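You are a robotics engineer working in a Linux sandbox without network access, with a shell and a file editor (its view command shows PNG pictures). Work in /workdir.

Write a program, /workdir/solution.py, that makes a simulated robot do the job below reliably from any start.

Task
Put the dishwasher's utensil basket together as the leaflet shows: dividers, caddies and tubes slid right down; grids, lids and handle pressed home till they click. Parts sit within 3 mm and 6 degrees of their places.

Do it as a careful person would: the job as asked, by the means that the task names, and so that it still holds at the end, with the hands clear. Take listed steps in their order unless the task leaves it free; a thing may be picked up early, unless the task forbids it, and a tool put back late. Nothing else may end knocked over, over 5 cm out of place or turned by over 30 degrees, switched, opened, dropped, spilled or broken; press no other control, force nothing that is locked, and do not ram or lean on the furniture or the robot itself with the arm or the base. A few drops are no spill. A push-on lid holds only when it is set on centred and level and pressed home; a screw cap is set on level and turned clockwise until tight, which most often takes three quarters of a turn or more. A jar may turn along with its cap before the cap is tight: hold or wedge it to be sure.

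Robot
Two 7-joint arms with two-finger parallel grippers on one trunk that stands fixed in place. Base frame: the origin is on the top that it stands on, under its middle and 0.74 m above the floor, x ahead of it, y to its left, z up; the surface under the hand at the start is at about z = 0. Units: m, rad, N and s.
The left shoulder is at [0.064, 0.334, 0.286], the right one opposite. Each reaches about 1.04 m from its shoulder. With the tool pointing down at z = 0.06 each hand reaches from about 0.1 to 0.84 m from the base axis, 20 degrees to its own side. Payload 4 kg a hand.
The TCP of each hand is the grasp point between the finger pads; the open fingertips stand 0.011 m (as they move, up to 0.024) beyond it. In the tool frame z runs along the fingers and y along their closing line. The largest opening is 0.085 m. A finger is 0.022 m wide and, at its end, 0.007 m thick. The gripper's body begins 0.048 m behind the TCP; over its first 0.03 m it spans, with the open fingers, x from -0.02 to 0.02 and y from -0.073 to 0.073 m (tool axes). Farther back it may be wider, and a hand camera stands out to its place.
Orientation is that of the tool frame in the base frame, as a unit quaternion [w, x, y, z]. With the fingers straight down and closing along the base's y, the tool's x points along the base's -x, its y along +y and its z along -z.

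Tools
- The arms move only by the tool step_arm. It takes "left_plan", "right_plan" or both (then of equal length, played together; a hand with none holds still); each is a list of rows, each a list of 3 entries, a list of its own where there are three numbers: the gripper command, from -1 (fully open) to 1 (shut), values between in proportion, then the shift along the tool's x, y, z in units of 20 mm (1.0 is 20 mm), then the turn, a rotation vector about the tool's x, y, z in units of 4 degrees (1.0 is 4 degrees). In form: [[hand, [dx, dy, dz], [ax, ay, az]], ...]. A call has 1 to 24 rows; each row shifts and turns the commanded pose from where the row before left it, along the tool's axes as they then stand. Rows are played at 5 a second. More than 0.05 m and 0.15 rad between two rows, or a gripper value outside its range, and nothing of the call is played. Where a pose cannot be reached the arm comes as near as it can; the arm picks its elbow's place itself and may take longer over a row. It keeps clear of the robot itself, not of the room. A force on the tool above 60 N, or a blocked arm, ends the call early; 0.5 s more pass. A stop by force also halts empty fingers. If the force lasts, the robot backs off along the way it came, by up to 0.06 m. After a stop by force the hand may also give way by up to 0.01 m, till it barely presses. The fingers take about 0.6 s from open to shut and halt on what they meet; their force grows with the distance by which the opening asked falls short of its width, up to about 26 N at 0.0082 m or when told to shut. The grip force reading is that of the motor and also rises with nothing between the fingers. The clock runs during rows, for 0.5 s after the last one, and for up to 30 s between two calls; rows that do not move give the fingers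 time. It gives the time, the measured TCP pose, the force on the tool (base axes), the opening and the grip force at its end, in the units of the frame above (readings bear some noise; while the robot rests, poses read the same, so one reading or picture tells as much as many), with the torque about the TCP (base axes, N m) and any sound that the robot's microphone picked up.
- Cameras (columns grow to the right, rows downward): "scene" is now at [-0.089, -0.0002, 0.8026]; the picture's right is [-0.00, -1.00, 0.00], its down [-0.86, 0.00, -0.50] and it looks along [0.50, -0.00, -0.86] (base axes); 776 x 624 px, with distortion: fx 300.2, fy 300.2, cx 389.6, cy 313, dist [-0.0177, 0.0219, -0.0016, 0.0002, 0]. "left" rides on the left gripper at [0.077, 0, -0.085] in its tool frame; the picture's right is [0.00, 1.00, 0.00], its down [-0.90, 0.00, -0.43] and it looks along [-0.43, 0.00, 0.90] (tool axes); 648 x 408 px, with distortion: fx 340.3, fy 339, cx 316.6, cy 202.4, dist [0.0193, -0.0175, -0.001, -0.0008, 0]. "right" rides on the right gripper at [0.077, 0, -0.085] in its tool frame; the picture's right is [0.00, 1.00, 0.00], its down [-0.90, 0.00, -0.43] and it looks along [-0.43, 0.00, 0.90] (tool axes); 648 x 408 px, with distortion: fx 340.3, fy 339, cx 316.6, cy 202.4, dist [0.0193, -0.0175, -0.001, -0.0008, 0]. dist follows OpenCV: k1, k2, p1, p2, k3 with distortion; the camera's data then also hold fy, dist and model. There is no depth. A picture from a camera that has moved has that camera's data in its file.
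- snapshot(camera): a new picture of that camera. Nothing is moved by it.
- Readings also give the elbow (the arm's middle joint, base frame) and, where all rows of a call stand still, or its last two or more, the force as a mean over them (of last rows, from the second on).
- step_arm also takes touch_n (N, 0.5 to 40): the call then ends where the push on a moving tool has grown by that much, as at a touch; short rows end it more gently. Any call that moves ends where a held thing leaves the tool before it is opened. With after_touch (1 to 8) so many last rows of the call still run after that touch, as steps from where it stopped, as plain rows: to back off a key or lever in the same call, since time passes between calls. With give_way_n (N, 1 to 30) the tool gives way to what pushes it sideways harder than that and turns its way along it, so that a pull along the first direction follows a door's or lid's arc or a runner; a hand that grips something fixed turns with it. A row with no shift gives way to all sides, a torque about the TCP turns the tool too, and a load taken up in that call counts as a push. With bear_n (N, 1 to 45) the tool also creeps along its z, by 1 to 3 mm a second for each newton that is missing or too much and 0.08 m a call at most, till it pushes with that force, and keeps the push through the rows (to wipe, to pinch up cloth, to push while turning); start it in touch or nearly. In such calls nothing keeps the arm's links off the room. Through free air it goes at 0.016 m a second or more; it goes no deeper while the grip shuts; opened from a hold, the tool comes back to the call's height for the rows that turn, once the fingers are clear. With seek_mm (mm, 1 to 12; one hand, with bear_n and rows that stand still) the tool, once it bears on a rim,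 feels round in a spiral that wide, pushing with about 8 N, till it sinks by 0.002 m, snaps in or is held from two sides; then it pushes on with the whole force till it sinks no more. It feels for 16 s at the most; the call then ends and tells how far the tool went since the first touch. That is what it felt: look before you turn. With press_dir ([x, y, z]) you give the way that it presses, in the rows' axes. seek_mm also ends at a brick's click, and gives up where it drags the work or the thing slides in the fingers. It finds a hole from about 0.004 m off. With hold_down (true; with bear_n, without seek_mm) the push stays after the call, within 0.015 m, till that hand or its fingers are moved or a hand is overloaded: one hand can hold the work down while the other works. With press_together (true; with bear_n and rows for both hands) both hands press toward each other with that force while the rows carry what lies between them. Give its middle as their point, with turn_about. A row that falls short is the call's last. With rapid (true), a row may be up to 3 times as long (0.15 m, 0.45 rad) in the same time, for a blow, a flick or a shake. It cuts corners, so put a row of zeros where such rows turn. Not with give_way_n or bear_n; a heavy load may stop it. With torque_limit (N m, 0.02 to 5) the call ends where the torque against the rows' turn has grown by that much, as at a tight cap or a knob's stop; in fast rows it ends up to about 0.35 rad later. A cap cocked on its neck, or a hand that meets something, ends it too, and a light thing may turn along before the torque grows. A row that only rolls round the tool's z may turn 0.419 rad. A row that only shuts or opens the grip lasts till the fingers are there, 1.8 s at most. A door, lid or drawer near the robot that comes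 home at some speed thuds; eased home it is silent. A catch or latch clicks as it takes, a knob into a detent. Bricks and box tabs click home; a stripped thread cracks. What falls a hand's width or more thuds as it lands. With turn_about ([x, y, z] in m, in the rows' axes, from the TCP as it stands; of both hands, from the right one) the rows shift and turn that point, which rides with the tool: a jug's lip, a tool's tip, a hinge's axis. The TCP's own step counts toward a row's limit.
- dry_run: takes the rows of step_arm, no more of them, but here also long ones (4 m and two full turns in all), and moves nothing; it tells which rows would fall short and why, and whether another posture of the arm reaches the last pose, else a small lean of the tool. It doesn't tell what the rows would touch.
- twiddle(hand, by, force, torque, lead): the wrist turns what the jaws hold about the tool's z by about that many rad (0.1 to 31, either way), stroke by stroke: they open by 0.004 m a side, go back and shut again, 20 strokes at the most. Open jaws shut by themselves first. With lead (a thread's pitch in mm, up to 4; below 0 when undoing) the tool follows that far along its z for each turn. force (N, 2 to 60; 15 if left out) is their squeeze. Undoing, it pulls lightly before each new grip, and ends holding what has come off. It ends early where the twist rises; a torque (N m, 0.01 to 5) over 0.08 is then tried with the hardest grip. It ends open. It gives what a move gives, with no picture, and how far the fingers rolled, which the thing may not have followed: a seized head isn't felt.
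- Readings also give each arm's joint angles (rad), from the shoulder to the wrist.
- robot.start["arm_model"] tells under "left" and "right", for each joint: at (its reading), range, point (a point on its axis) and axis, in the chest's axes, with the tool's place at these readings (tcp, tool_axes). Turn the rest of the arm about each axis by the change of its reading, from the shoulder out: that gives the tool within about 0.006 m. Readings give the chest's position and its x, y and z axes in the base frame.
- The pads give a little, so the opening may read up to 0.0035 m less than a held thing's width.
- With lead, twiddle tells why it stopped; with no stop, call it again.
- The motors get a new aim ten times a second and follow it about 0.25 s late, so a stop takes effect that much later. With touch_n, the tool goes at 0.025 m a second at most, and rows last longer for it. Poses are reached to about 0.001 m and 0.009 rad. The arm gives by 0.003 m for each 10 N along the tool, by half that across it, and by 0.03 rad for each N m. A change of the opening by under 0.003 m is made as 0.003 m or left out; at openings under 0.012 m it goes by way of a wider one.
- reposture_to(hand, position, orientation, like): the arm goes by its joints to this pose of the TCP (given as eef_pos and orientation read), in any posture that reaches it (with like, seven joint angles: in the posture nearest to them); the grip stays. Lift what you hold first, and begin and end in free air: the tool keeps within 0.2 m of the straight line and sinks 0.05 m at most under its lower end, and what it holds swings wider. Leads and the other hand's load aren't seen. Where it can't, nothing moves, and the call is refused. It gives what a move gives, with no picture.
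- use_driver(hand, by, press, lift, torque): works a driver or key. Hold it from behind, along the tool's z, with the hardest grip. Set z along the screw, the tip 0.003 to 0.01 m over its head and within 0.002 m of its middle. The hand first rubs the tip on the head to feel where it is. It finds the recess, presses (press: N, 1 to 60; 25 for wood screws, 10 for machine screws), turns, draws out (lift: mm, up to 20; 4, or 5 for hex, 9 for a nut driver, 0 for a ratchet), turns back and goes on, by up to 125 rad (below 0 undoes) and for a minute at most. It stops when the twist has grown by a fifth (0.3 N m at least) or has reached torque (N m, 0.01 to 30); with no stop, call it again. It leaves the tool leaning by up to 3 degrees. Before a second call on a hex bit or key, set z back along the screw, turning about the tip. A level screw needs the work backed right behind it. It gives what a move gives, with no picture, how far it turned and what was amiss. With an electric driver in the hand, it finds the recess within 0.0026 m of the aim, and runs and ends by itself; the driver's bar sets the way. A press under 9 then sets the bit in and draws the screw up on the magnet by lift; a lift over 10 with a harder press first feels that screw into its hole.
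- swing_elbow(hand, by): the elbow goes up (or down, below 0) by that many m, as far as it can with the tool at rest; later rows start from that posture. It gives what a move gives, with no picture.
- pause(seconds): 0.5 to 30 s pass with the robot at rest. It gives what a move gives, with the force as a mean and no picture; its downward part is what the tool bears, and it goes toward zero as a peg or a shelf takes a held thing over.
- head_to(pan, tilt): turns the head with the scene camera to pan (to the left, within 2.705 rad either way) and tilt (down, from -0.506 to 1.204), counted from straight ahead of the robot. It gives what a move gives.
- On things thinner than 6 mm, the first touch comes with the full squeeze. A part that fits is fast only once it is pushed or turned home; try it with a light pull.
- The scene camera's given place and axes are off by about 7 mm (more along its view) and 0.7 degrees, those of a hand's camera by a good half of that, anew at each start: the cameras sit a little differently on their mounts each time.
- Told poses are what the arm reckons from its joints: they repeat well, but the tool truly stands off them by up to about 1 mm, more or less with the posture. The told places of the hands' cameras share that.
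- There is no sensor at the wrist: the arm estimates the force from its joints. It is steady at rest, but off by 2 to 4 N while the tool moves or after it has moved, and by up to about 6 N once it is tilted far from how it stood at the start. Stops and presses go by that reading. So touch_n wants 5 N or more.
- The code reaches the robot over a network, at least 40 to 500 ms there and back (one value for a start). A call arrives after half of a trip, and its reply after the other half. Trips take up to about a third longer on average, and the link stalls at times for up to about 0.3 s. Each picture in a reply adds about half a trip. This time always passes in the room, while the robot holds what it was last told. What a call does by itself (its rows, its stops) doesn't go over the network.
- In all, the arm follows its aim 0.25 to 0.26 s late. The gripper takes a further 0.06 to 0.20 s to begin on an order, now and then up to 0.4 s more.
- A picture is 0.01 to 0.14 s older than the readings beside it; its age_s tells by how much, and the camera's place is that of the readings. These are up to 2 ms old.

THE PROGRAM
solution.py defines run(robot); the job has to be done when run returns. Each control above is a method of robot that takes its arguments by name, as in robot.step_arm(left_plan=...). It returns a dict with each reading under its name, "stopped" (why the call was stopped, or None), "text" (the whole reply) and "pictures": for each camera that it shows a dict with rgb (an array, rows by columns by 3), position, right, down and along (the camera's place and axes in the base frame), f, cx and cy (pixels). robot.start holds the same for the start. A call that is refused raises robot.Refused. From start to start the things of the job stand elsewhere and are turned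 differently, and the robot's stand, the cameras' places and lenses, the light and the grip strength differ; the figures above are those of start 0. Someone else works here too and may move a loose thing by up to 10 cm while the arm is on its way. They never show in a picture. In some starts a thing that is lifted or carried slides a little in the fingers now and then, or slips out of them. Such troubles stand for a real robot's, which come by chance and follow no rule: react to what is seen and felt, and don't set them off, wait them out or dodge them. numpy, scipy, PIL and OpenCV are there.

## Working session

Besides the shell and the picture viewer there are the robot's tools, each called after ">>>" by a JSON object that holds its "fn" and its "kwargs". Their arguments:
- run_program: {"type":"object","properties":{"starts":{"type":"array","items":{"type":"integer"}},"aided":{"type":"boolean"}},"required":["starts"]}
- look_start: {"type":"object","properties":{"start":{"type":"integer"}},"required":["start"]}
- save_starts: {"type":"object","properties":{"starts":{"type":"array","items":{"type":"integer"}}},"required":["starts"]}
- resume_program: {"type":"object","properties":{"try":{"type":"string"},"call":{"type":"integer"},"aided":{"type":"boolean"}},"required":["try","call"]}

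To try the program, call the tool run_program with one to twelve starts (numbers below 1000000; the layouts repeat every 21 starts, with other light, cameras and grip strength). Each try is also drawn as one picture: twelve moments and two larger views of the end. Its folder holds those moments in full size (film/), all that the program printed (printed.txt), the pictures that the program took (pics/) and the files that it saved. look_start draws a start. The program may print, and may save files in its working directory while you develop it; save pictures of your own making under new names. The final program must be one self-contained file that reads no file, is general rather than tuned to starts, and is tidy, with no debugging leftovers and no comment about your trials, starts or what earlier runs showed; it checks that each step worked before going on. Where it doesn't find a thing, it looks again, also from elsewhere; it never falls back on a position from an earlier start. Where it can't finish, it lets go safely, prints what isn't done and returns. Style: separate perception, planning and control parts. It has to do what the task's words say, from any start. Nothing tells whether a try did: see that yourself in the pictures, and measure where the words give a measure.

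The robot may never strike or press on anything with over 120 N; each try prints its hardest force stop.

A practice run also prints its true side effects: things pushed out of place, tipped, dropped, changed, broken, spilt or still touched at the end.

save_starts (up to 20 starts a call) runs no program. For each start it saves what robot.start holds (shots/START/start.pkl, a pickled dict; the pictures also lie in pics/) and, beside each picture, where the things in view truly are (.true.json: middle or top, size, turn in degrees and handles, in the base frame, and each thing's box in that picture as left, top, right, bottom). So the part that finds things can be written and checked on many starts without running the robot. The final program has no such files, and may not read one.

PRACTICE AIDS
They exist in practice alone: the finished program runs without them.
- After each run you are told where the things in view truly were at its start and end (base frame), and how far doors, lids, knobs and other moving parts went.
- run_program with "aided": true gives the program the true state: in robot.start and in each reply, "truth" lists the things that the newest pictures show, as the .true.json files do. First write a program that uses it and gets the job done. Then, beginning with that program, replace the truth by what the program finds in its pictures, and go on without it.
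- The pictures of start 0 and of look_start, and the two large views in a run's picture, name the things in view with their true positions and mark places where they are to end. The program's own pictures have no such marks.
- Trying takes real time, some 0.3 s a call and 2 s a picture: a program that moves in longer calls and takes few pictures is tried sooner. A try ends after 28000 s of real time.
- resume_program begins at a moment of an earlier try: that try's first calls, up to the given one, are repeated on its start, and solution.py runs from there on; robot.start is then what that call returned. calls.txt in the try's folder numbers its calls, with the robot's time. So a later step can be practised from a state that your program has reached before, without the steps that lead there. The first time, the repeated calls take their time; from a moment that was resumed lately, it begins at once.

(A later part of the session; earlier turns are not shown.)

View /workdir/view/sc0.png

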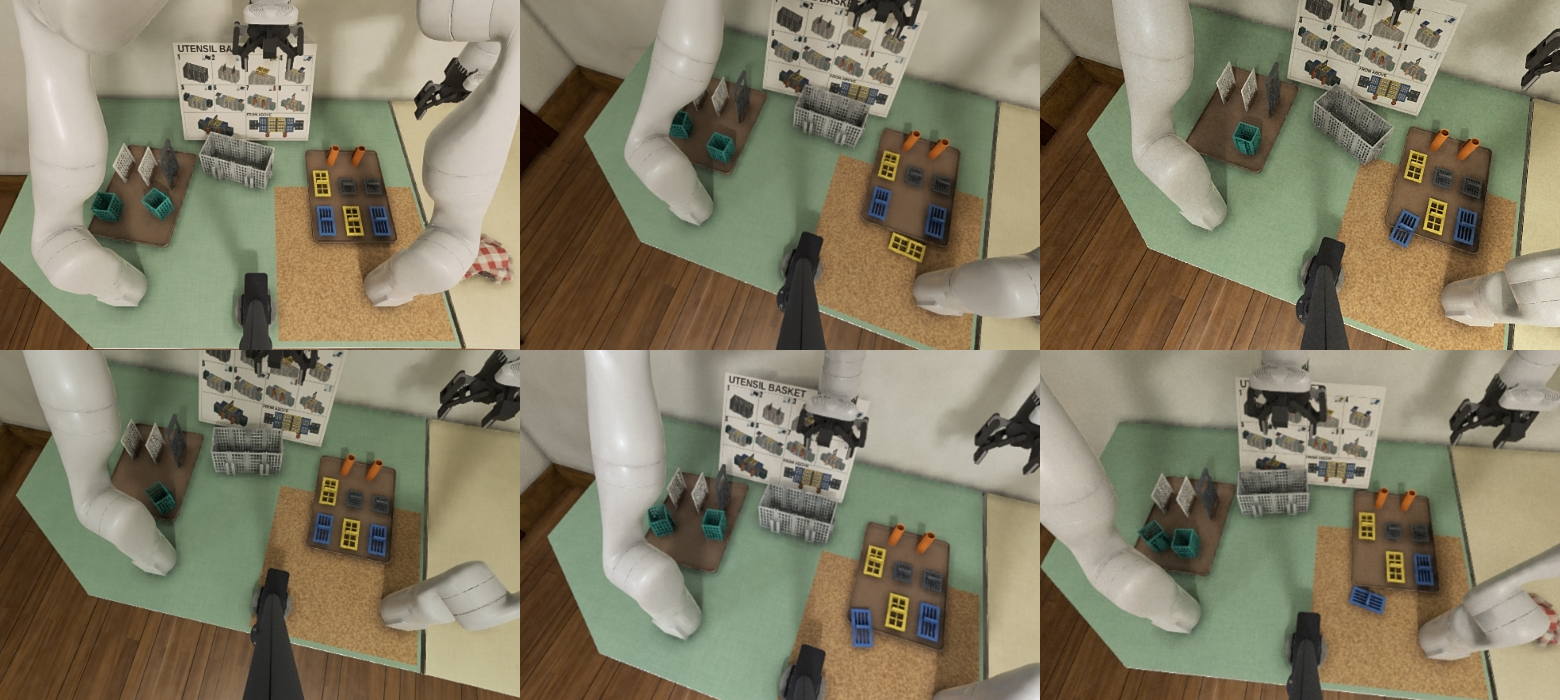

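```bash
cd /workdir; grep -E "^---|utensil basket \[|leaflet|tray|caddy \[|handle" view/t1.txt | awk '{$1=$1};1' | sed 's/\[0.218, 0.097, 0.1\]//; s/\[0.057, 0.056, 0.07\]//; s/\[0.42, 0.193, 0.265\]//' | tail -95; echo; grep -E "^---|grid \[|lid|tube" view/t1.txt | grep -vE "\-90.0 0 \[0.004, 0.03\]|-180.0 0 \[0.004" 
```

```text
side caddy [0.268, 0.503, 0.039]  -5.0 0 [0.004, 0.074]
side caddy [0.225, 0.387, 0.039]  71.0 0 [0.004, 0.074]
utensil basket [0.457, 0.126, 0.05]  -88.0 0 [0.0, 0.1]
utensil basket leaflet [0.64, 0.135, 0.133]  -90.0 0 [0.0, 0.265]
--- 7
basket handle [0.393, 0.371, 0.082] [0.01, 0.083, 0.156] -95.0 1 [0.004, 0.16]
grid tray [0.321, -0.225, 0.006] [0.24, 0.32, 0.012] -98.0 0 [0.0, 0.012]
side caddy [0.23, 0.541, 0.039]  -154.0 0 [0.004, 0.074]
side caddy [0.248, 0.378, 0.039]  16.0 0 [0.004, 0.074]
utensil basket [0.445, 0.104, 0.05]  -91.0 0 [0.0, 0.1]
utensil basket leaflet [0.631, 0.199, 0.133]  -93.0 0 [0.0, 0.265]
--- 8
basket handle [0.388, 0.368, 0.082] [0.01, 0.083, 0.156] -89.0 1 [0.004, 0.16]
grid tray [0.34, -0.18, 0.006] [0.24, 0.32, 0.012] -90.0 0 [0.0, 0.012]
side caddy [0.236, 0.495, 0.039]  1.0 0 [0.004, 0.074]
side caddy [0.265, 0.413, 0.039]  -130.0 0 [0.004, 0.074]
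utensil basket [0.451, 0.161, 0.05]  -92.0 0 [0.0, 0.1]
utensil basket leaflet [0.63, 0.224, 0.133]  -89.0 0 [0.0, 0.265]
--- 9
basket handle [0.4, 0.374, 0.082] [0.01, 0.083, 0.156] -90.0 1 [0.004, 0.16]
grid tray [0.34, -0.18, 0.006] [0.24, 0.32, 0.012] -90.0 0 [0.0, 0.012]
side caddy [0.291, 0.517, 0.039]  -23.0 0 [0.004, 0.074]
side caddy [0.301, 0.417, 0.039]  130.0 0 [0.004, 0.074]
utensil basket [0.438, 0.193, 0.05]  87.0 0 [0.0, 0.1]
utensil basket leaflet [0.625, 0.153, 0.133]  -87.0 0 [0.0, 0.265]
--- 10
basket handle [0.382, 0.37, 0.082] [0.01, 0.083, 0.156] -94.0 1 [0.004, 0.16]
grid tray [0.34, -0.18, 0.006] [0.24, 0.32, 0.012] -90.0 0 [0.0, 0.012]
side caddy [0.259, 0.528, 0.039]  152.0 0 [0.004, 0.074]
side caddy [0.27, 0.377, 0.039]  -47.0 0 [0.004, 0.074]
utensil basket [0.457, 0.091, 0.05]  93.0 0 [0.0, 0.1]
utensil basket leaflet [0.627, 0.167, 0.133]  -90.0 0 [0.0, 0.265]
--- 11
basket handle [0.4, 0.323, 0.082] [0.01, 0.083, 0.156] -91.0 1 [0.004, 0.16]
grid tray [0.34, -0.23, 0.006] [0.24, 0.32, 0.012] -90.0 0 [0.0, 0.012]
side caddy [0.241, 0.457, 0.039]  -87.0 0 [0.004, 0.074]
side caddy [0.252, 0.348, 0.039]  -1.0 0 [0.004, 0.074]
utensil basket [0.42, 0.09, 0.05]  -103.0 0 [0.0, 0.1]
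utensil basket leaflet [0.631, 0.064, 0.133]  -87.0 0 [0.0, 0.265]
--- 12
basket handle [0.411, 0.363, 0.082] [0.01, 0.083, 0.156] -89.0 1 [0.004, 0.16]
grid tray [0.34, -0.18, 0.006] [0.24, 0.32, 0.012] -90.0 0 [0.0, 0.012]
side caddy [0.26, 0.492, 0.039]  1.0 0 [0.004, 0.074]
side caddy [0.287, 0.389, 0.039]  -77.0 0 [0.004, 0.074]
utensil basket [0.425, 0.169, 0.05]  108.0 0 [0.0, 0.1]
utensil basket leaflet [0.631, 0.149, 0.133]  -90.0 0 [0.0, 0.265]
--- 13
basket handle [0.414, 0.358, 0.082] [0.01, 0.083, 0.156] -90.0 1 [0.004, 0.16]
grid tray [0.34, -0.213, 0.006] [0.24, 0.32, 0.012] -92.0 0 [0.0, 0.012]
side caddy [0.182, 0.612, 0.035]  161.0 0 [0.0, 0.07]
side caddy [0.229, 0.351, 0.039]  24.0 0 [0.004, 0.074]
utensil basket [0.431, 0.157, 0.05]  -85.0 0 [0.0, 0.1]
utensil basket leaflet [0.638, 0.158, 0.133]  -88.0 0 [0.0, 0.265]
--- 14
basket handle [0.403, 0.37, 0.082] [0.01, 0.083, 0.156] -90.0 1 [0.004, 0.16]
grid tray [0.34, -0.18, 0.006] [0.24, 0.32, 0.012] -90.0 0 [0.0, 0.012]
side caddy [0.291, 0.52, 0.039]  8.0 0 [0.004, 0.074]
side caddy [0.284, 0.407, 0.039]  159.0 0 [0.004, 0.074]
utensil basket [0.437, 0.142, 0.05]  -78.0 0 [0.0, 0.1]
utensil basket leaflet [0.63, 0.105, 0.133]  -89.0 0 [0.0, 0.265]
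--- 15
basket handle [0.424, 0.37, 0.082] [0.01, 0.083, 0.156] -91.0 1 [0.004, 0.16]
grid tray [0.323, -0.215, 0.006] [0.24, 0.32, 0.012] -97.0 0 [0.0, 0.012]
side caddy [0.293, 0.522, 0.039]  145.0 0 [0.004, 0.074]
side caddy [0.24, 0.393, 0.039]  17.0 0 [0.004, 0.074]
utensil basket [0.445, 0.146, 0.05]  -89.0 0 [0.0, 0.1]
utensil basket leaflet [0.64, 0.135, 0.133]  -90.0 0 [0.0, 0.265]
--- 16
basket handle [0.424, 0.349, 0.082] [0.01, 0.083, 0.156] -87.0 1 [0.004, 0.16]
grid tray [0.34, -0.18, 0.006] [0.24, 0.32, 0.012] -90.0 0 [0.0, 0.012]
side caddy [0.277, 0.627, 0.035]  11.0 0 [0.0, 0.07]
side caddy [0.315, 0.355, 0.039]  -46.0 0 [0.004, 0.074]
utensil basket [0.427, 0.082, 0.05]  -96.0 0 [0.0, 0.1]
utensil basket leaflet [0.635, 0.057, 0.133]  -91.0 0 [0.0, 0.265]
--- 17
basket handle [0.403, 0.367, 0.082] [0.01, 0.083, 0.156] -91.0 1 [0.004, 0.16]
grid tray [0.341, -0.196, 0.006] [0.24, 0.32, 0.012] -91.0 0 [0.0, 0.012]
side caddy [0.29, 0.512, 0.039]  118.0 0 [0.004, 0.074]
side caddy [0.222, 0.371, 0.039]  83.0 0 [0.004, 0.074]
utensil basket [0.433, 0.177, 0.05]  -75.0 0 [0.0, 0.1]
utensil basket leaflet [0.631, 0.136, 0.133]  -89.0 0 [0.0, 0.265]
--- 18
basket handle [0.392, 0.371, 0.082] [0.01, 0.083, 0.156] -95.0 1 [0.004, 0.16]
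grid tray [0.34, -0.18, 0.006] [0.24, 0.32, 0.012] -90.0 0 [0.0, 0.012]
side caddy [0.254, 0.514, 0.039]  -5.0 0 [0.004, 0.074]
side caddy [0.269, 0.416, 0.039]  139.0 0 [0.004, 0.074]
utensil basket [0.452, 0.128, 0.05]  -94.0 0 [0.0, 0.1]
utensil basket leaflet [0.623, 0.118, 0.133]  -90.0 0 [0.0, 0.265]
--- 19
basket handle [0.405, 0.37, 0.082] [0.01, 0.083, 0.156] -87.0 1 [0.004, 0.16]
grid tray [0.34, -0.18, 0.006] [0.24, 0.32, 0.012] -90.0 0 [0.0, 0.012]
side caddy [0.294, 0.5, 0.039]  -118.0 0 [0.004, 0.074]
side caddy [0.222, 0.354, 0.039]  88.0 0 [0.004, 0.074]
utensil basket [0.429, 0.133, 0.05]  -84.0 0 [0.0, 0.1]
utensil basket leaflet [0.628, 0.164, 0.133]  -88.0 0 [0.0, 0.265]

--- 0
--- 1
   spoon grid [0.148, -0.248, 0.013] [0.047, 0.09, 0.026] 175.0 0 [0.0, 0.026]
--- 2
   fork grid [0.186, -0.162, 0.017] [0.047, 0.09, 0.026] 79.0 0 [0.004, 0.03]
--- 3
--- 4
   fork grid [0.177, -0.102, 0.017] [0.047, 0.09, 0.026] -74.0 5 [0.0, 0.034]
--- 5
   fork grid [0.143, -0.153, 0.013] [0.047, 0.09, 0.026] 164.0 0 [0.0, 0.026]
--- 6
--- 7
   caddy lid [0.341, -0.228, 0.017] [0.05, 0.056, 0.026] -98.0 0 [0.004, 0.03]
   caddy lid [0.33, -0.305, 0.017] [0.05, 0.056, 0.026] -98.0 0 [0.004, 0.03]
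   chopstick tube [0.441, -0.202, 0.044] [0.031, 0.024, 0.08] 172.0 0 [0.004, 0.084]
   chopstick tube [0.43, -0.281, 0.044] [0.031, 0.024, 0.08] 172.0 0 [0.004, 0.084]
   fork grid [0.253, -0.158, 0.017] [0.047, 0.09, 0.026] 0.0 0 [0.004, 0.03]
   fork grid [0.216, -0.289, 0.017] [0.047, 0.09, 0.026] -98.0 0 [0.004, 0.03]
   spoon grid [0.145, -0.208, 0.016] [0.047, 0.09, 0.026] -96.0 4 [0.0, 0.032]
   spoon grid [0.362, -0.152, 0.017] [0.047, 0.09, 0.026] -98.0 0 [0.004, 0.03]
--- 8
--- 9
--- 10
   fork grid [0.081, -0.12, 0.013] [0.047, 0.09, 0.026] 11.0 0 [0.0, 0.026]
--- 11
   fork grid [0.27, -0.138, 0.017] [0.047, 0.09, 0.026] 160.0 0 [0.004, 0.03]
--- 12
--- 13
   caddy lid [0.36, -0.214, 0.017] [0.05, 0.056, 0.026] -92.0 0 [0.004, 0.03]
   caddy lid [0.357, -0.292, 0.017] [0.05, 0.056, 0.026] -92.0 0 [0.004, 0.03]
   chopstick tube [0.457, -0.177, 0.044] [0.031, 0.024, 0.08] 178.0 0 [0.004, 0.084]
   chopstick tube [0.454, -0.257, 0.044] [0.031, 0.024, 0.08] 178.0 0 [0.004, 0.084]
   fork grid [0.247, -0.132, 0.017] [0.047, 0.09, 0.026] -92.0 0 [0.004, 0.03]
   fork grid [0.242, -0.288, 0.017] [0.047, 0.09, 0.026] -92.0 0 [0.004, 0.03]
   spoon grid [0.178, -0.215, 0.017] [0.047, 0.09, 0.026] 82.0 5 [0.0, 0.034]
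   spoon grid [0.372, -0.136, 0.017] [0.047, 0.09, 0.026] -92.0 0 [0.004, 0.03]
--- 14
--- 15
   caddy lid [0.343, -0.217, 0.017] [0.05, 0.056, 0.026] -97.0 0 [0.004, 0.03]
   caddy lid [0.333, -0.295, 0.017] [0.05, 0.056, 0.026] -97.0 0 [0.004, 0.03]
   chopstick tube [0.443, -0.19, 0.044] [0.031, 0.024, 0.08] 173.0 0 [0.004, 0.084]
   chopstick tube [0.433, -0.269, 0.044] [0.031, 0.024, 0.08] 173.0 0 [0.004, 0.084]
   fork grid [0.146, -0.11, 0.015] [0.047, 0.09, 0.026] -83.0 3 [0.0, 0.031]
   fork grid [0.219, -0.28, 0.017] [0.047, 0.09, 0.026] -97.0 0 [0.004, 0.03]
   spoon grid [0.266, -0.201, 0.017] [0.047, 0.09, 0.026] -1.0 0 [0.004, 0.03]
   spoon grid [0.363, -0.141, 0.017] [0.047, 0.09, 0.026] -97.0 0 [0.004, 0.03]
--- 16
   spoon grid [0.172, -0.178, 0.016] [0.047, 0.09, 0.026] -74.0 4 [0.0, 0.033]
--- 17
   caddy lid [0.361, -0.197, 0.017] [0.05, 0.056, 0.026] -91.0 0 [0.004, 0.03]
   caddy lid [0.36, -0.275, 0.017] [0.05, 0.056, 0.026] -91.0 0 [0.004, 0.03]
   chopstick tube [0.457, -0.158, 0.044] [0.031, 0.024, 0.08] 179.0 0 [0.004, 0.084]
   chopstick tube [0.456, -0.238, 0.044] [0.031, 0.024, 0.08] 179.0 0 [0.004, 0.084]
   fork grid [0.247, -0.117, 0.017] [0.047, 0.09, 0.026] -91.0 0 [0.004, 0.03]
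   fork grid [0.245, -0.272, 0.017] [0.047, 0.09, 0.026] -91.0 0 [0.004, 0.03]
   spoon grid [0.246, -0.194, 0.017] [0.047, 0.09, 0.026] -91.0 0 [0.004, 0.03]
   spoon grid [0.372, -0.119, 0.017] [0.047, 0.09, 0.026] -91.0 0 [0.004, 0.03]
--- 18
--- 19
arm_model {'left': {'at': [0.7566, 0.54891, 0.07802, 0.89762, -0.04241, 1.69506, 2.44643], 'range': [[-3.05433, 3.05433], [-2.19911, 2.19911], [-3.05433, 3.05433], [0.03491, 2.53073], [-3.05433, 3.05433], [-2.04204, 2.04204], [-3.05433, 3.05433]], 'point': [[0.06, 0.33, -0.1283], [0.0637, 0.3339, 0.0], [0.1479, 0.2632, 0.1795], [0.2236, 0.183, 0.3587], [0.3784, 0.0456, 0.3846], [0.459, -0.0218, 0.3979], [0.4589, -0.0223, 0.2304]], 'axis': [[0.0, 0.0, -1.0], [0.6864, 0.7272, 0.0], [0.3794, -0.3581, 0.8531], [0.6359, 0.7707, 0.0407], [0.762, -0.6354, 0.1252], [0.6405, 0.7679, -0.0013], [0.0002, -0.0019, -1.0]], 'slides': [False, False, False, False, False, False, False], 'tcp': [0.459, -0.0225, 0.0884], 'tool_axes': [[-1.0, 0.0, -0.0002], [0.0, 1.0, -0.0019], [0.0002, -0.0019, -1.0]]}, 'right': {'at': [0.73059, 0.4297, 1.46503, 1.79559, -0.44227, 1.32209, -2.30209], 'range': [[-3.05433, 3.05433], [-2.19911, 2.19911], [-3.05433, 3.05433], [0.03491, 2.53073], [-3.05433, 3.05433], [-2.04204, 2.04204], [-3.05433, 3.05433]], 'point': [[0.06, -0.33, -0.1283], [0.0636, -0.334, 0.0], [0.1331, -0.2803, 0.1913], [0.2022, -0.2175, 0.3799], [0.341, -0.3635, 0.3261], [0.4097, -0.4398, 0.3001], [0.41, -0.4397, 0.1326]], 'axis': [[0.0, 0.0, 1.0], [-0.6673, 0.7448, 0.0], [-0.3102, -0.278, -0.9091], [0.6029, 0.6819, -0.4142], [-0.6474, 0.7216, 0.2455], [0.7445, 0.6677, 0.0007], [-0.001, 0.0001, 1.0]], 'slides': [False, False, False, False, False, False, False], 'tcp': [0.4101, -0.4397, -0.0094], 'tool_axes': [[-1.0, 0.0001, -0.001], [0.0001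, 1.0, -0.0001], [0.001, -0.0001, -1.0]]}}
```

View /workdir/view/sc6.png

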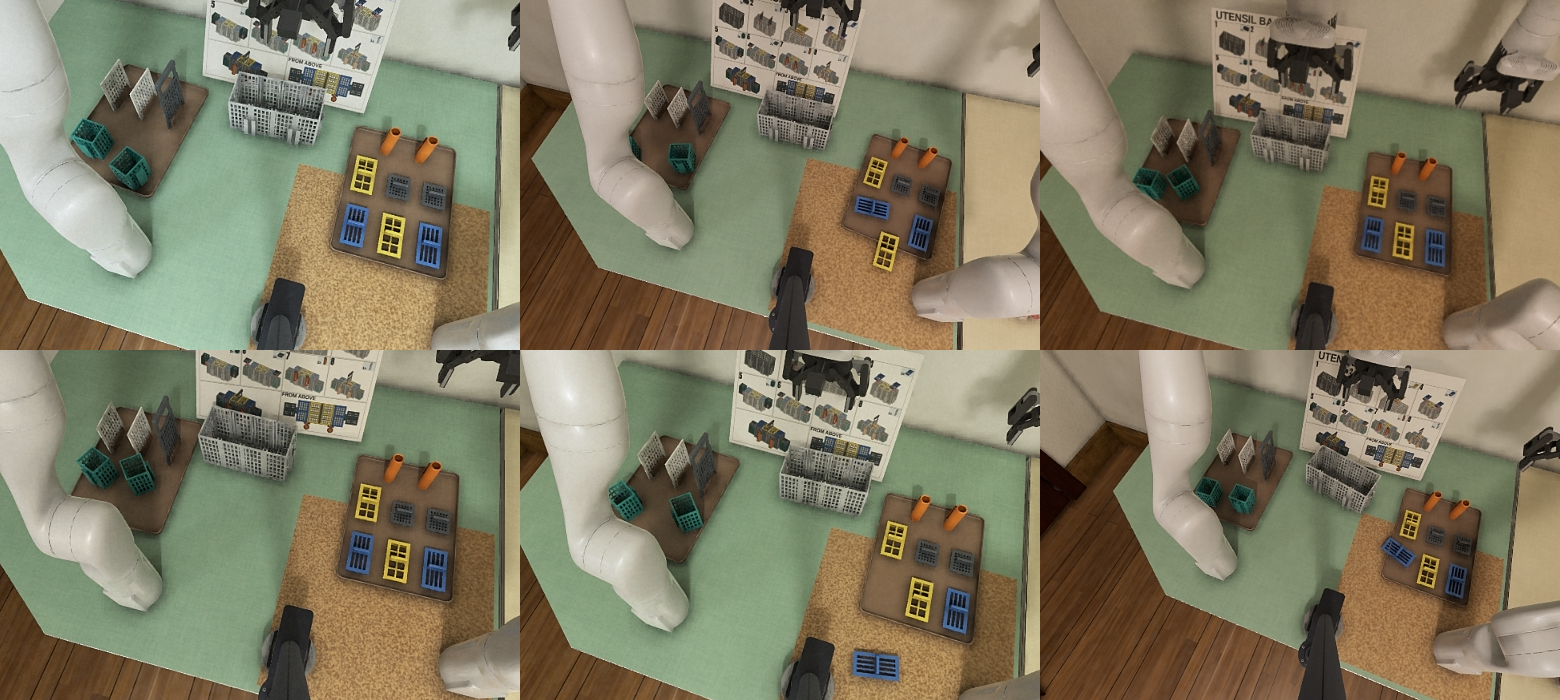

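View /workdir/view/sc12.png

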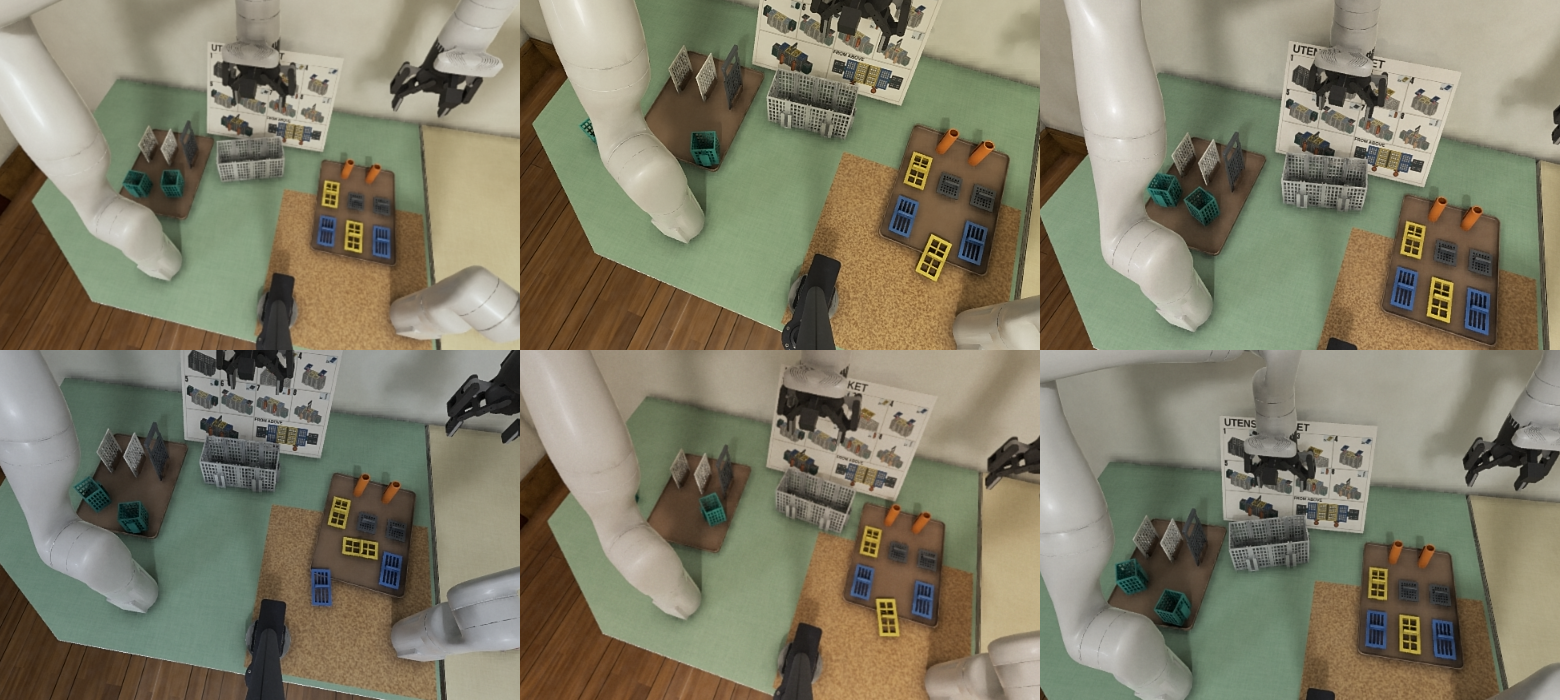

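>>> {"fn": "look_start", "kwargs": {"start": 2}}

```text
time_s: 0.0
left_eef_pos: [0.4529, 0.0791, 0.3642]
left_orientation: [0.0, -0.001, 1.0, -0.001]
left_ft_force: [0.0, 0.0, 0.0]
left_moment: [0.0, 0.0, 0.0]
left_opening: 0.0853
left_gripper_force: 0.1
left_joint angles: [0.368, 0.391, -0.316, 1.208, 0.117, 1.562, 2.477]
left_elbow: [0.2099, 0.278, 0.6759]
right_eef_pos: [0.3756, -0.2656, 0.3745]
right_orientation: [0.001, 0.0, 1.0, 0.0]
right_ft_force: [0.0, 0.0, 0.0]
right_moment: [0.0, 0.0, 0.0]
right_opening: 0.0853
right_gripper_force: 0.1
right_joint angles: [2.075, -0.499, 1.267, 1.651, 0.476, 1.642, 2.33]
right_elbow: [0.1639, -0.4969, 0.6579]
chest position: [-0.0001, 0.0, 0.2859]
chest axes: [[1.0, 0.0, 0.0], [0.0, 1.0, 0.0], [0.0, 0.0, 1.0]]
head pan, tilt: [0.333, 1.152]
pictures: runs/002_start2/pics/000_scene.png, runs/002_start2/pics/000_right.png, runs/002_start2/pics/000_left.png
```

View /workdir/runs/002_start2/pics/000_left.png

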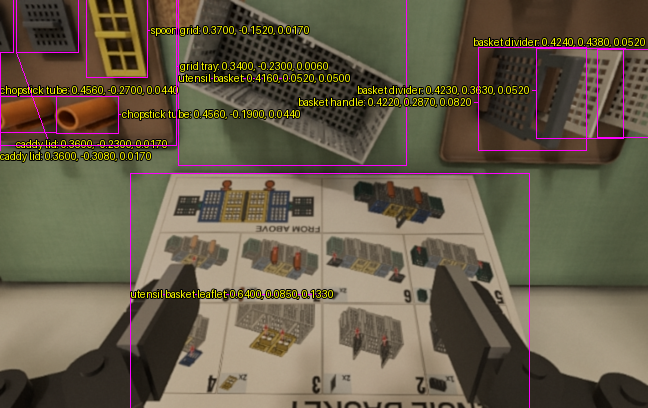

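```bash
cd /workdir; cat > dev/t2.py <<'E'
import json,pickle,numpy as np
from PIL import Image
for s in range(20):
    d=pickle.load(open(f'shots/{s}/start.pkl','rb'))
    print(s,d['left_eef_pos'],d['left_joint angles'],d['right_eef_pos'],d['right_joint angles'],d['head pan, tilt'],d['chest position'])
    for k,v in d['pictures'].items(): print('     ',k,v['rgb'].shape,v['f'],v['cx'],v['cy'],v['position'],v['along'], v['dist'])
print(d.keys()); print(d['text'])
E
python3 dev/t2.py
```

```text
0 [0.459, -0.0226, 0.374] [0.756, 0.548, 0.079, 0.897, -0.042, 1.695, 2.447] [0.4102, -0.4397, 0.2763] [0.731, 0.429, 1.464, 1.796, -0.442, 1.321, -2.302] [-0.002, 1.044] [0.0, -0.0, 0.2857]
      scene (624, 776, 3) 300.2 389.6 313.0 [-8.900e-02 -2.000e-04  8.026e-01] [ 0.5034 -0.0009 -0.864 ] [-0.0177  0.0219 -0.0016  0.0002  0.    ]
      right (408, 648, 3) 340.3 316.6 202.4 [ 0.3323 -0.4395  0.3604] [ 4.315e-01 -3.000e-04 -9.021e-01] [ 0.0193 -0.0175 -0.001  -0.0008  0.    ]
      left (408, 648, 3) 340.3 316.6 202.4 [ 0.3811 -0.0226  0.4586] [ 0.4308 -0.0016 -0.9024] [ 0.0193 -0.0175 -0.001  -0.0008  0.    ]
1 [0.5433, 0.0129, 0.2956] [0.454, 0.698, -0.295, 0.913, 0.188, 1.553, 2.456] [0.4563, -0.4495, 0.323] [0.471, 0.368, 1.103, 1.539, -0.332, 1.436, -2.492] [0.337, 1.173] [-0.0001, 0.0, 0.2858]
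      scene (624, 776, 3) 289.7 389.6 313.0 [-0.1024  0.0202  0.794 ] [ 0.3661  0.1284 -0.9217] [-0.0177  0.0219 -0.0016  0.0002  0.    ]
      right (408, 648, 3) 340.3 316.6 202.4 [ 0.3796 -0.4487  0.4073] [ 0.4306 -0.     -0.9025] [ 0.0193 -0.0175 -0.001  -0.0008  0.    ]
      left (408, 648, 3) 340.3 316.6 202.4 [0.4666 0.014  0.3799] [ 4.290e-01 -2.000e-04 -9.033e-01] [ 0.0193 -0.0175 -0.001  -0.0008  0.    ]
2 [0.4529, 0.0791, 0.3642] [0.368, 0.391, -0.316, 1.208, 0.117, 1.562, 2.477] [0.3756, -0.2656, 0.3745] [2.075, -0.499, 1.267, 1.651, 0.476, 1.642, 2.33] [0.333, 1.152] [-0.0001, 0.0, 0.2859]
      scene (624, 776, 3) 319.2 389.6 313.0 [-0.1006  0.0206  0.7954] [ 0.385   0.1333 -0.9133] [-0.0177  0.0219 -0.0016  0.0002  0.    ]
      right (408, 648, 3) 340.3 316.6 202.4 [ 0.2985 -0.2665  0.4588] [ 4.309e-01  1.000e-04 -9.024e-01] [ 0.0193 -0.0175 -0.001  -0.0008  0.    ]
      left (408, 648, 3) 340.3 316.6 202.4 [0.3765 0.0783 0.4487] [ 4.295e-01 -8.000e-04 -9.031e-01] [ 0.0193 -0.0175 -0.001  -0.0008  0.    ]
3 [0.4511, 0.0894, 0.3198] [0.272, 0.396, -0.422, 1.356, 0.161, 1.422, 2.45] [0.4392, -0.3203, 0.3003] [-0.892, 0.681, -1.609, 1.646, 0.681, 1.536, 2.386] [0.218, 1.201] [-0.0, -0.0001, 0.2857]
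      scene (624, 776, 3) 294.1 389.6 313.0 [-0.1025  0.0128  0.7923] [ 0.3538  0.0785 -0.932 ] [-0.0177  0.0219 -0.0016  0.0002  0.    ]
      right (408, 648, 3) 340.3 316.6 202.4 [ 0.3613 -0.3206  0.3845] [ 0.4302  0.0017 -0.9027] [ 0.0193 -0.0175 -0.001  -0.0008  0.    ]
      left (408, 648, 3) 340.3 316.6 202.4 [0.3735 0.0884 0.4044] [ 0.4285  0.002  -0.9035] [ 0.0193 -0.0175 -0.001  -0.0008  0.    ]
4 [0.4511, 0.0892, 0.296] [0.234, 0.417, -0.482, 1.415, 0.194, 1.356, 2.421] [0.4798, -0.2571, 0.3386] [-0.565, 0.531, -1.241, 1.407, 0.501, 1.548, 2.501] [0.328, 1.014] [0.0, 0.0001, 0.2858]
      scene (624, 776, 3) 318.8 389.6 313.0 [-0.0908  0.0236  0.8047] [ 0.5009  0.1705 -0.8485] [-0.0177  0.0219 -0.0016  0.0002  0.    ]
      right (408, 648, 3) 340.3 316.6 202.4 [ 0.4036 -0.2574  0.4226] [ 4.332e-01  4.000e-04 -9.013e-01] [ 0.0193 -0.0175 -0.001  -0.0008  0.    ]
      left (408, 648, 3) 340.3 316.6 202.4 [0.3754 0.089  0.3808] [ 4.306e-01  2.000e-04 -9.025e-01] [ 0.0193 -0.0175 -0.001  -0.0008  0.    ]
5 [0.3687, 0.0738, 0.3674] [0.482, 0.223, -0.271, 1.421, 0.058, 1.506, 2.395] [0.4309, -0.3319, 0.3147] [2.121, -0.705, 1.381, 1.689, 0.693, 1.604, 2.365] [0.101, 1.087] [-0.0001, 0.0002, 0.2858]
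      scene (624, 776, 3) 298.9 389.6 313.0 [-0.0927  0.0069  0.7995] [ 0.4618  0.0473 -0.8857] [-0.0177  0.0219 -0.0016  0.0002  0.    ]
      right (408, 648, 3) 340.3 316.6 202.4 [ 0.3547 -0.3309  0.3991] [ 0.4304 -0.0053 -0.9026] [ 0.0193 -0.0175 -0.001  -0.0008  0.    ]
      left (408, 648, 3) 340.3 316.6 202.4 [0.2929 0.0742 0.4518] [ 0.4306 -0.001  -0.9025] [ 0.0193 -0.0175 -0.001  -0.0008  0.    ]
6 [0.3664, 0.0856, 0.3561] [0.429, 0.206, -0.305, 1.478, 0.063, 1.466, 2.407] [0.4652, -0.2814, 0.3515] [-0.703, 0.602, -1.48, 1.426, 0.602, 1.637, 2.431] [0.29, 1.108] [0.0002, 0.0001, 0.2857]
      scene (624, 776, 3) 393.5 389.6 313.0 [-0.0966  0.0189  0.7981] [ 0.4275  0.1271 -0.895 ] [-0.0177  0.0219 -0.0016  0.0002  0.    ]
      right (408, 648, 3) 340.3 316.6 202.4 [ 0.3875 -0.2801  0.4355] [ 0.4307  0.0017 -0.9025] [ 0.0193 -0.0175 -0.001  -0.0008  0.    ]
      left (408, 648, 3) 340.3 316.6 202.4 [0.2886 0.0864 0.4405] [ 0.43    0.0017 -0.9029] [ 0.0193 -0.0175 -0.001  -0.0008  0.    ]
7 [0.4533, 0.0767, 0.3648] [0.361, 0.396, -0.337, 1.199, 0.127, 1.567, 2.466] [0.5265, -0.4316, 0.2984] [0.377, 0.534, 1.005, 1.384, -0.449, 1.461, -2.531] [0.267, 1.126] [0.0, 0.0, 0.2858]
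      scene (624, 776, 3) 310.0 389.6 313.0 [-0.0975  0.0172  0.797 ] [ 0.4153  0.1138 -0.9025] [-0.0177  0.0219 -0.0016  0.0002  0.    ]
      right (408, 648, 3) 340.3 316.6 202.4 [ 0.4503 -0.4318  0.3827] [ 0.4303 -0.001  -0.9027] [ 0.0193 -0.0175 -0.001  -0.0008  0.    ]
      left (408, 648, 3) 340.3 316.6 202.4 [0.3774 0.0767 0.4494] [ 0.4295 -0.0011 -0.9031] [ 0.0193 -0.0175 -0.001  -0.0008  0.    ]
8 [0.3628, 0.0989, 0.3619] [0.365, 0.183, -0.349, 1.492, 0.061, 1.48, 2.426] [0.4793, -0.2565, 0.2744] [-0.517, 0.517, -1.077, 1.569, 0.464, 1.335, 2.525] [0.234, 1.045] [0.0001, -0.0001, 0.2858]
      scene (624, 776, 3) 328.3 389.6 313.0 [-0.0911  0.0164  0.8024] [ 0.4877  0.1159 -0.8653] [-0.0177  0.0219 -0.0016  0.0002  0.    ]
      right (408, 648, 3) 340.3 316.6 202.4 [ 0.4033 -0.2573  0.3585] [ 0.43    0.     -0.9028] [ 0.0193 -0.0175 -0.001  -0.0008  0.    ]
      left (408, 648, 3) 340.3 316.6 202.4 [0.2872 0.0982 0.4462] [ 0.4276  0.0018 -0.904 ] [ 0.0193 -0.0175 -0.001  -0.0008  0.    ]
9 [0.4309, 0.1608, 0.351] [-0.063, 0.293, -0.67, 1.436, 0.182, 1.475, 2.536] [0.4218, -0.1839, 0.3346] [-0.257, 0.29, -0.85, 1.532, 0.218, 1.417, 2.534] [0.255, 1.147] [-0.0002, -0.0001, 0.2857]
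      scene (624, 776, 3) 389.5 389.6 313.0 [-0.0988  0.0159  0.7956] [ 0.3983  0.1041 -0.9113] [-0.0177  0.0219 -0.0016  0.0002  0.    ]
      right (408, 648, 3) 340.3 316.6 202.4 [ 0.345  -0.1828  0.4188] [ 4.306e-01 -6.000e-04 -9.025e-01] [ 0.0193 -0.0175 -0.001  -0.0008  0.    ]
      left (408, 648, 3) 340.3 316.6 202.4 [0.354  0.1618 0.4355] [ 4.297e-01 -8.000e-04 -9.029e-01] [ 0.0193 -0.0175 -0.001  -0.0008  0.    ]
10 [0.4441, 0.1191, 0.3033] [0.108, 0.377, -0.569, 1.466, 0.202, 1.358, 2.452] [0.4743, -0.2655, 0.2891] [-0.614, 0.572, -1.26, 1.553, 0.548, 1.419, 2.459] [0.316, 1.079] [-0.0001, 0.0001, 0.2859]
      scene (624, 776, 3) 379.6 389.6 313.0 [-0.0949  0.0213  0.8001] [ 0.4498  0.1472 -0.8809] [-0.0177  0.0219 -0.0016  0.0002  0.    ]
      right (408, 648, 3) 340.3 316.6 202.4 [ 0.3984 -0.2652  0.3736] [ 4.305e-01 -1.000e-04 -9.026e-01] [ 0.0193 -0.0175 -0.001  -0.0008  0.    ]
      left (408, 648, 3) 340.3 316.6 202.4 [0.3682 0.1198 0.3881] [ 4.286e-01 -5.000e-04 -9.035e-01] [ 0.0193 -0.0175 -0.001  -0.0008  0.    ]
11 [0.4529, 0.076, 0.3272] [0.36, 0.403, -0.332, 1.309, 0.129, 1.45, 2.461] [0.4281, -0.3343, 0.293] [2.108, -0.728, 1.395, 1.751, 0.714, 1.552, 2.353] [0.356, 1.143] [-0.0001, -0.0001, 0.2859]
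      scene (624, 776, 3) 291.4 389.6 313.0 [-0.1006  0.0221  0.7957] [ 0.388   0.1442 -0.9103] [-0.0177  0.0219 -0.0016  0.0002  0.    ]
      right (408, 648, 3) 340.3 316.6 202.4 [ 0.3524 -0.3342  0.3771] [ 4.327e-01 -7.000e-04 -9.015e-01] [ 0.0193 -0.0175 -0.001  -0.0008  0.    ]
      left (408, 648, 3) 340.3 316.6 202.4 [0.3773 0.0766 0.4116] [ 4.309e-01 -7.000e-04 -9.025e-01] [ 0.0193 -0.0175 -0.001  -0.0008  0.    ]
12 [0.3564, 0.1203, 0.3719] [0.201, 0.147, -0.485, 1.51, 0.066, 1.503, 2.456] [0.4082, -0.2115, 0.3668] [-0.597, 0.351, -1.292, 1.499, 0.337, 1.543, 2.454] [0.222, 1.051] [0.0002, 0.0001, 0.2857]
      scene (624, 776, 3) 287.1 389.6 313.0 [-0.0913  0.0155  0.802 ] [ 0.4843  0.1092 -0.8681] [-0.0177  0.0219 -0.0016  0.0002  0.    ]
      right (408, 648, 3) 340.3 316.6 202.4 [ 0.3319 -0.2129  0.451 ] [ 0.4312 -0.0012 -0.9023] [ 0.0193 -0.0175 -0.001  -0.0008  0.    ]
      left (408, 648, 3) 340.3 316.6 202.4 [0.2802 0.1192 0.4566] [ 0.4296 -0.0029 -0.903 ] [ 0.0193 -0.0175 -0.001  -0.0008  0.    ]
13 [0.3664, 0.085, 0.357] [0.447, 0.206, -0.284, 1.475, 0.058, 1.47, 2.41] [0.4526, -0.3009, 0.3044] [-0.806, 0.653, -1.529, 1.593, 0.653, 1.525, 2.396] [0.367, 1.15] [-0.0003, 0.0001, 0.2859]
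      scene (624, 776, 3) 371.0 389.6 313.0 [-0.0993  0.0233  0.7906] [ 0.3805  0.1462 -0.9131] [-0.0177  0.0219 -0.0016  0.0002  0.    ]
      right (408, 648, 3) 340.3 316.6 202.4 [ 0.3766 -0.3011  0.3884] [ 0.4301  0.002  -0.9028] [ 0.0193 -0.0175 -0.001  -0.0008  0.    ]
      left (408, 648, 3) 340.3 316.6 202.4 [0.2908 0.0849 0.4416] [ 4.296e-01  1.000e-04 -9.030e-01] [ 0.0193 -0.0175 -0.001  -0.0008  0.    ]
14 [0.4452, 0.1159, 0.3056] [0.168, 0.367, -0.489, 1.459, 0.173, 1.358, 2.477] [0.4525, -0.3013, 0.3432] [-0.801, 0.578, -1.496, 1.494, 0.579, 1.593, 2.48] [0.328, 0.949] [-0.0001, 0.0002, 0.2858]
      scene (624, 776, 3) 368.4 389.6 313.0 [-0.0867  0.025   0.8095] [ 0.5507  0.188  -0.8132] [-0.0177  0.0219 -0.0016  0.0002  0.    ]
      right (408, 648, 3) 340.3 316.6 202.4 [ 0.3747 -0.3018  0.4274] [ 4.320e-01  5.000e-04 -9.019e-01] [ 0.0193 -0.0175 -0.001  -0.0008  0.    ]
      left (408, 648, 3) 340.3 316.6 202.4 [0.3675 0.1157 0.39  ] [ 0.4306  0.     -0.9026] [ 0.0193 -0.0175 -0.001  -0.0008  0.    ]
15 [0.4476, 0.1041, 0.3227] [0.215, 0.375, -0.464, 1.386, 0.166, 1.421, 2.468] [0.3507, -0.2972, 0.3685] [1.916, -0.552, 1.117, 1.733, 0.492, 1.66, 2.325] [0.178, 1.138] [-0.0, -0.0, 0.2857]
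      scene (624, 776, 3) 322.7 389.6 313.0 [-0.0972  0.0113  0.7962] [ 0.4125  0.0744 -0.9079] [-0.0177  0.0219 -0.0016  0.0002  0.    ]
      right (408, 648, 3) 340.3 316.6 202.4 [ 0.2731 -0.2962  0.4526] [ 0.4299  0.0026 -0.9028] [ 0.0193 -0.0175 -0.001  -0.0008  0.    ]
      left (408, 648, 3) 340.3 316.6 202.4 [0.3698 0.1048 0.4072] [ 0.4294  0.001  -0.9031] [ 0.0193 -0.0175 -0.001  -0.0008  0.    ]
16 [0.365, 0.0923, 0.3605] [0.445, 0.188, -0.267, 1.484, 0.051, 1.477, 2.429] [0.3614, -0.2844, 0.3421] [1.997, -0.559, 1.201, 1.784, 0.515, 1.58, 2.292] [0.326, 1.066] [-0.0002, 0.0001, 0.2857]
      scene (624, 776, 3) 311.8 389.6 313.0 [-0.0944  0.0222  0.8009] [ 0.4572  0.1544 -0.8759] [-0.0177  0.0219 -0.0016  0.0002  0.    ]
      right (408, 648, 3) 340.3 316.6 202.4 [ 0.286  -0.2846  0.4265] [ 4.299e-01  4.000e-04 -9.029e-01] [ 0.0193 -0.0175 -0.001  -0.0008  0.    ]
      left (408, 648, 3) 340.3 316.6 202.4 [0.2892 0.0924 0.4452] [ 4.306e-01  3.000e-04 -9.025e-01] [ 0.0193 -0.0175 -0.001  -0.0008  0.    ]
17 [0.4394, 0.1338, 0.2746] [0.106, 0.363, -0.515, 1.573, 0.183, 1.257, 2.492] [0.4557, -0.296, 0.321] [-0.782, 0.609, -1.485, 1.543, 0.607, 1.545, 2.438] [0.143, 0.939] [-0.0001, 0.0, 0.2858]
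      scene (624, 776, 3) 343.3 389.6 313.0 [-0.0827  0.0111  0.8104] [ 0.5844  0.0841 -0.8071] [-0.0177  0.0219 -0.0016  0.0002  0.    ]
      right (408, 648, 3) 340.3 316.6 202.4 [ 0.3781 -0.2966  0.4051] [ 4.311e-01  5.000e-04 -9.023e-01] [ 0.0193 -0.0175 -0.001  -0.0008  0.    ]
      left (408, 648, 3) 340.3 316.6 202.4 [0.3621 0.1334 0.3591] [ 4.279e-01 -7.000e-04 -9.038e-01] [ 0.0193 -0.0175 -0.001  -0.0008  0.    ]
18 [0.4438, 0.1188, 0.2719] [0.016, 0.431, -0.717, 1.539, 0.29, 1.281, 2.372] [0.3764, -0.2643, 0.3428] [2.101, -0.536, 1.29, 1.74, 0.513, 1.566, 2.285] [0.419, 0.958] [-0.0002, 0.0002, 0.2857]
      scene (624, 776, 3) 304.2 389.6 313.0 [-0.0897  0.0313  0.8089] [ 0.5254  0.2343 -0.818 ] [-0.0177  0.0219 -0.0016  0.0002  0.    ]
      right (408, 648, 3) 340.3 316.6 202.4 [ 0.299  -0.2652  0.427 ] [ 4.297e-01  1.000e-04 -9.029e-01] [ 0.0193 -0.0175 -0.001  -0.0008  0.    ]
      left (408, 648, 3) 340.3 316.6 202.4 [0.3668 0.1181 0.3568] [ 0.4287 -0.0014 -0.9035] [ 0.0193 -0.0175 -0.001  -0.0008  0.    ]
19 [0.37, 0.0715, 0.3591] [0.476, 0.232, -0.281, 1.436, 0.063, 1.482, 2.384] [0.3808, -0.2586, 0.3585] [2.115, -0.501, 1.316, 1.682, 0.483, 1.593, 2.32] [0.246, 1.045] [-0.0002, 0.0001, 0.2858]
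      scene (624, 776, 3) 374.8 389.6 313.0 [-0.0913  0.0172  0.8024] [ 0.4857  0.1219 -0.8656] [-0.0177  0.0219 -0.0016  0.0002  0.    ]
      right (408, 648, 3) 340.3 316.6 202.4 [ 0.3042 -0.2597  0.4426] [ 0.4311  0.0011 -0.9023] [ 0.0193 -0.0175 -0.001  -0.0008  0.    ]
      left (408, 648, 3) 340.3 316.6 202.4 [0.2937 0.0701 0.4435] [ 4.297e-01 -1.000e-04 -9.031e-01] [ 0.0193 -0.0175 -0.001  -0.0008  0.    ]
dict_keys(['stopped', 'text', 'time_s', 'left_eef_pos', 'left_orientation', 'left_ft_force', 'left_moment', 'left_opening', 'left_gripper_force', 'left_joint angles', 'left_elbow', 'right_eef_pos', 'right_orientation', 'right_ft_force', 'right_moment', 'right_opening', 'right_gripper_force', 'right_joint angles', 'right_elbow', 'chest position', 'chest axes', 'head pan, tilt', 'pictures', 'arm_model'])
time_s: 0.0
left_eef_pos: [0.37, 0.0715, 0.3591]
left_orientation: [0.0, 0.0, 1.0, 0.0]
left_ft_force: [0.0, 0.0, 0.0]
left_moment: [0.0, 0.0, 0.0]
left_opening: 0.0851
left_gripper_force: 0.0
left_joint angles: [0.476, 0.232, -0.281, 1.436, 0.063, 1.482, 2.384]
left_elbow: [0.147, 0.2909, 0.6961]
right_eef_pos: [0.3808, -0.2586, 0.3585]
right_orientation: [0.001, 0.0, 1.0, 0.0]
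right_ft_force: [0.0, 0.0, 0.0]
right_moment: [0.0, 0.0, 0.0]
right_opening: 0.0851
right_gripper_force: 0.1
right_joint angles: [2.115, -0.501, 1.316, 1.682, 0.483, 1.593, 2.32]
right_elbow: [0.1711, -0.493, 0.6579]
chest position: [-0.0002, 0.0001, 0.2858]
chest axes: [[1.0, 0.0, 0.0], [0.0, 1.0, 0.0], [0.0, 0.0, 1.0]]
head pan, tilt: [0.246, 1.045]
```

```bash
cd /workdir; cat > dev/lib0.py <<'E'
import numpy as np, pickle, time
from scipy.spatial.transform import Rotation as Rot
def quatR(q): return Rot.from_quat([q[1],q[2],q[3],q[0]]).as_matrix()
def Rquat(R):
    q=Rot.from_matrix(R).as_quat(); return [q[3],q[0],q[1],q[2]]
def Rz(a): return Rot.from_rotvec([0,0,a]).as_matrix()
def Ry(a): return Rot.from_rotvec([0,a,0]).as_matrix()
def Rx(a): return Rot.from_rotvec([a,0,0]).as_matrix()
DOWN=np.diag([-1.,1,-1])
CAMP=np.array([0.077,0,-0.085]); CAMA=np.array([-0.43,0,0.903])
D=np.radians
class Bot:
    def __init__(s,robot):
        s.r=robot; s.last=robot.start; s.grip={'left':-1,'right':-1}; s.shots=[]
    def pose(s,h): return np.array(s.last[h+'_eef_pos']),quatR(s.last[h+'_orientation'])
    def goto(s,h,p,R,grip=None,step=0.04,turn=0.13,**kw):
        if grip is not None: s.grip[h]=grip
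        p0,R0=s.pose(h); p=np.array(p,float)
        rv=Rot.from_matrix(R0.T@R).as_rotvec()
        n=int(max(1,np.ceil(np.linalg.norm(p-p0)/step),np.ceil(np.linalg.norm(rv)/turn)))
        rows=[]
        for i in range(n):
            Ri=R0@Rot.from_rotvec(rv*i/n).as_matrix()
            rows.append([s.grip[h],list(Ri.T@(p-p0)/n/0.02),list(rv/n/D(4))])
        for i in range(0,n,24):
            s.last=s.r.step_arm(**{h+'_plan':rows[i:i+24]},**kw)
            if s.last['stopped']: print('STOP',s.last['stopped']); break
        p1,R1=s.pose(h)
        print(h,'goto',np.round(p,3),'err',np.round((p1-p)*1000,1),np.round(np.degrees(Rot.from_matrix(R1@R.T).as_rotvec()),2),s.last[h+'_joint angles'],'t',s.last['time_s'],s.last[h+'_ft_force'],list(s.last.get('pictures',{})))
    def look(s,h,target,dist,yaw,tilt=0,name=''):
        R=Rz(D(yaw))@Ry(-D(tilt))@DOWN
        cam=np.array(target)-R@CAMA*dist
        s.goto(h,cam-R@CAMP,R)
        return s.snap(h,name)
    def snap(s,h,name=''):
        r=s.r.snapshot(camera=h)
        pic=r['pictures'][h]
        d=dict(pic); d['name']=name; d['cam']=h; d['truth']=r.get('truth')
        for k in ('eef_pos','orientation','opening','joint angles'):
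            if h!='scene': d[k]=r.get(h+'_'+k, s.last[h+'_'+k])
        s.shots.append(d)
        return r
    def save(s): pickle.dump(s.shots,open('shots.pkl','wb'))
E
cat dev/lib0.py > solution.py; cat >> solution.py <<'E'
def run(robot):
    b=Bot(robot)
    print(robot.start.get('truth'))
    print([a for a in dir(robot) if not a.startswith('_')])
    # leaflet
    r=b.look('left',[0.61,0.035,0.14],0.36,0,20,'leaf')
    print(r['text']); print(r.keys())
    print(b.last['text'])
    for y in (0.135,0.035,-0.065):
        b.look('left',[0.63,y,0.19],0.19,0,30,'leaf')
    for y in (-0.065,0.035,0.135):
        b.look('left',[0.58,y,0.09],0.19,0,25,'leaf')
    b.goto('left',[0.42,0.06,0.3],DOWN)
    b.look('left',[0.424,0.058,0.1],0.2,-17,-25,'basket')
    b.look('left',[0.424,0.058,0.1],0.18,-17,0,'basket')
    b.look('left',[0.40,0.058,0.06],0.2,-17,30,'basket')
    b.save()
E
```

```text
(no output)
```

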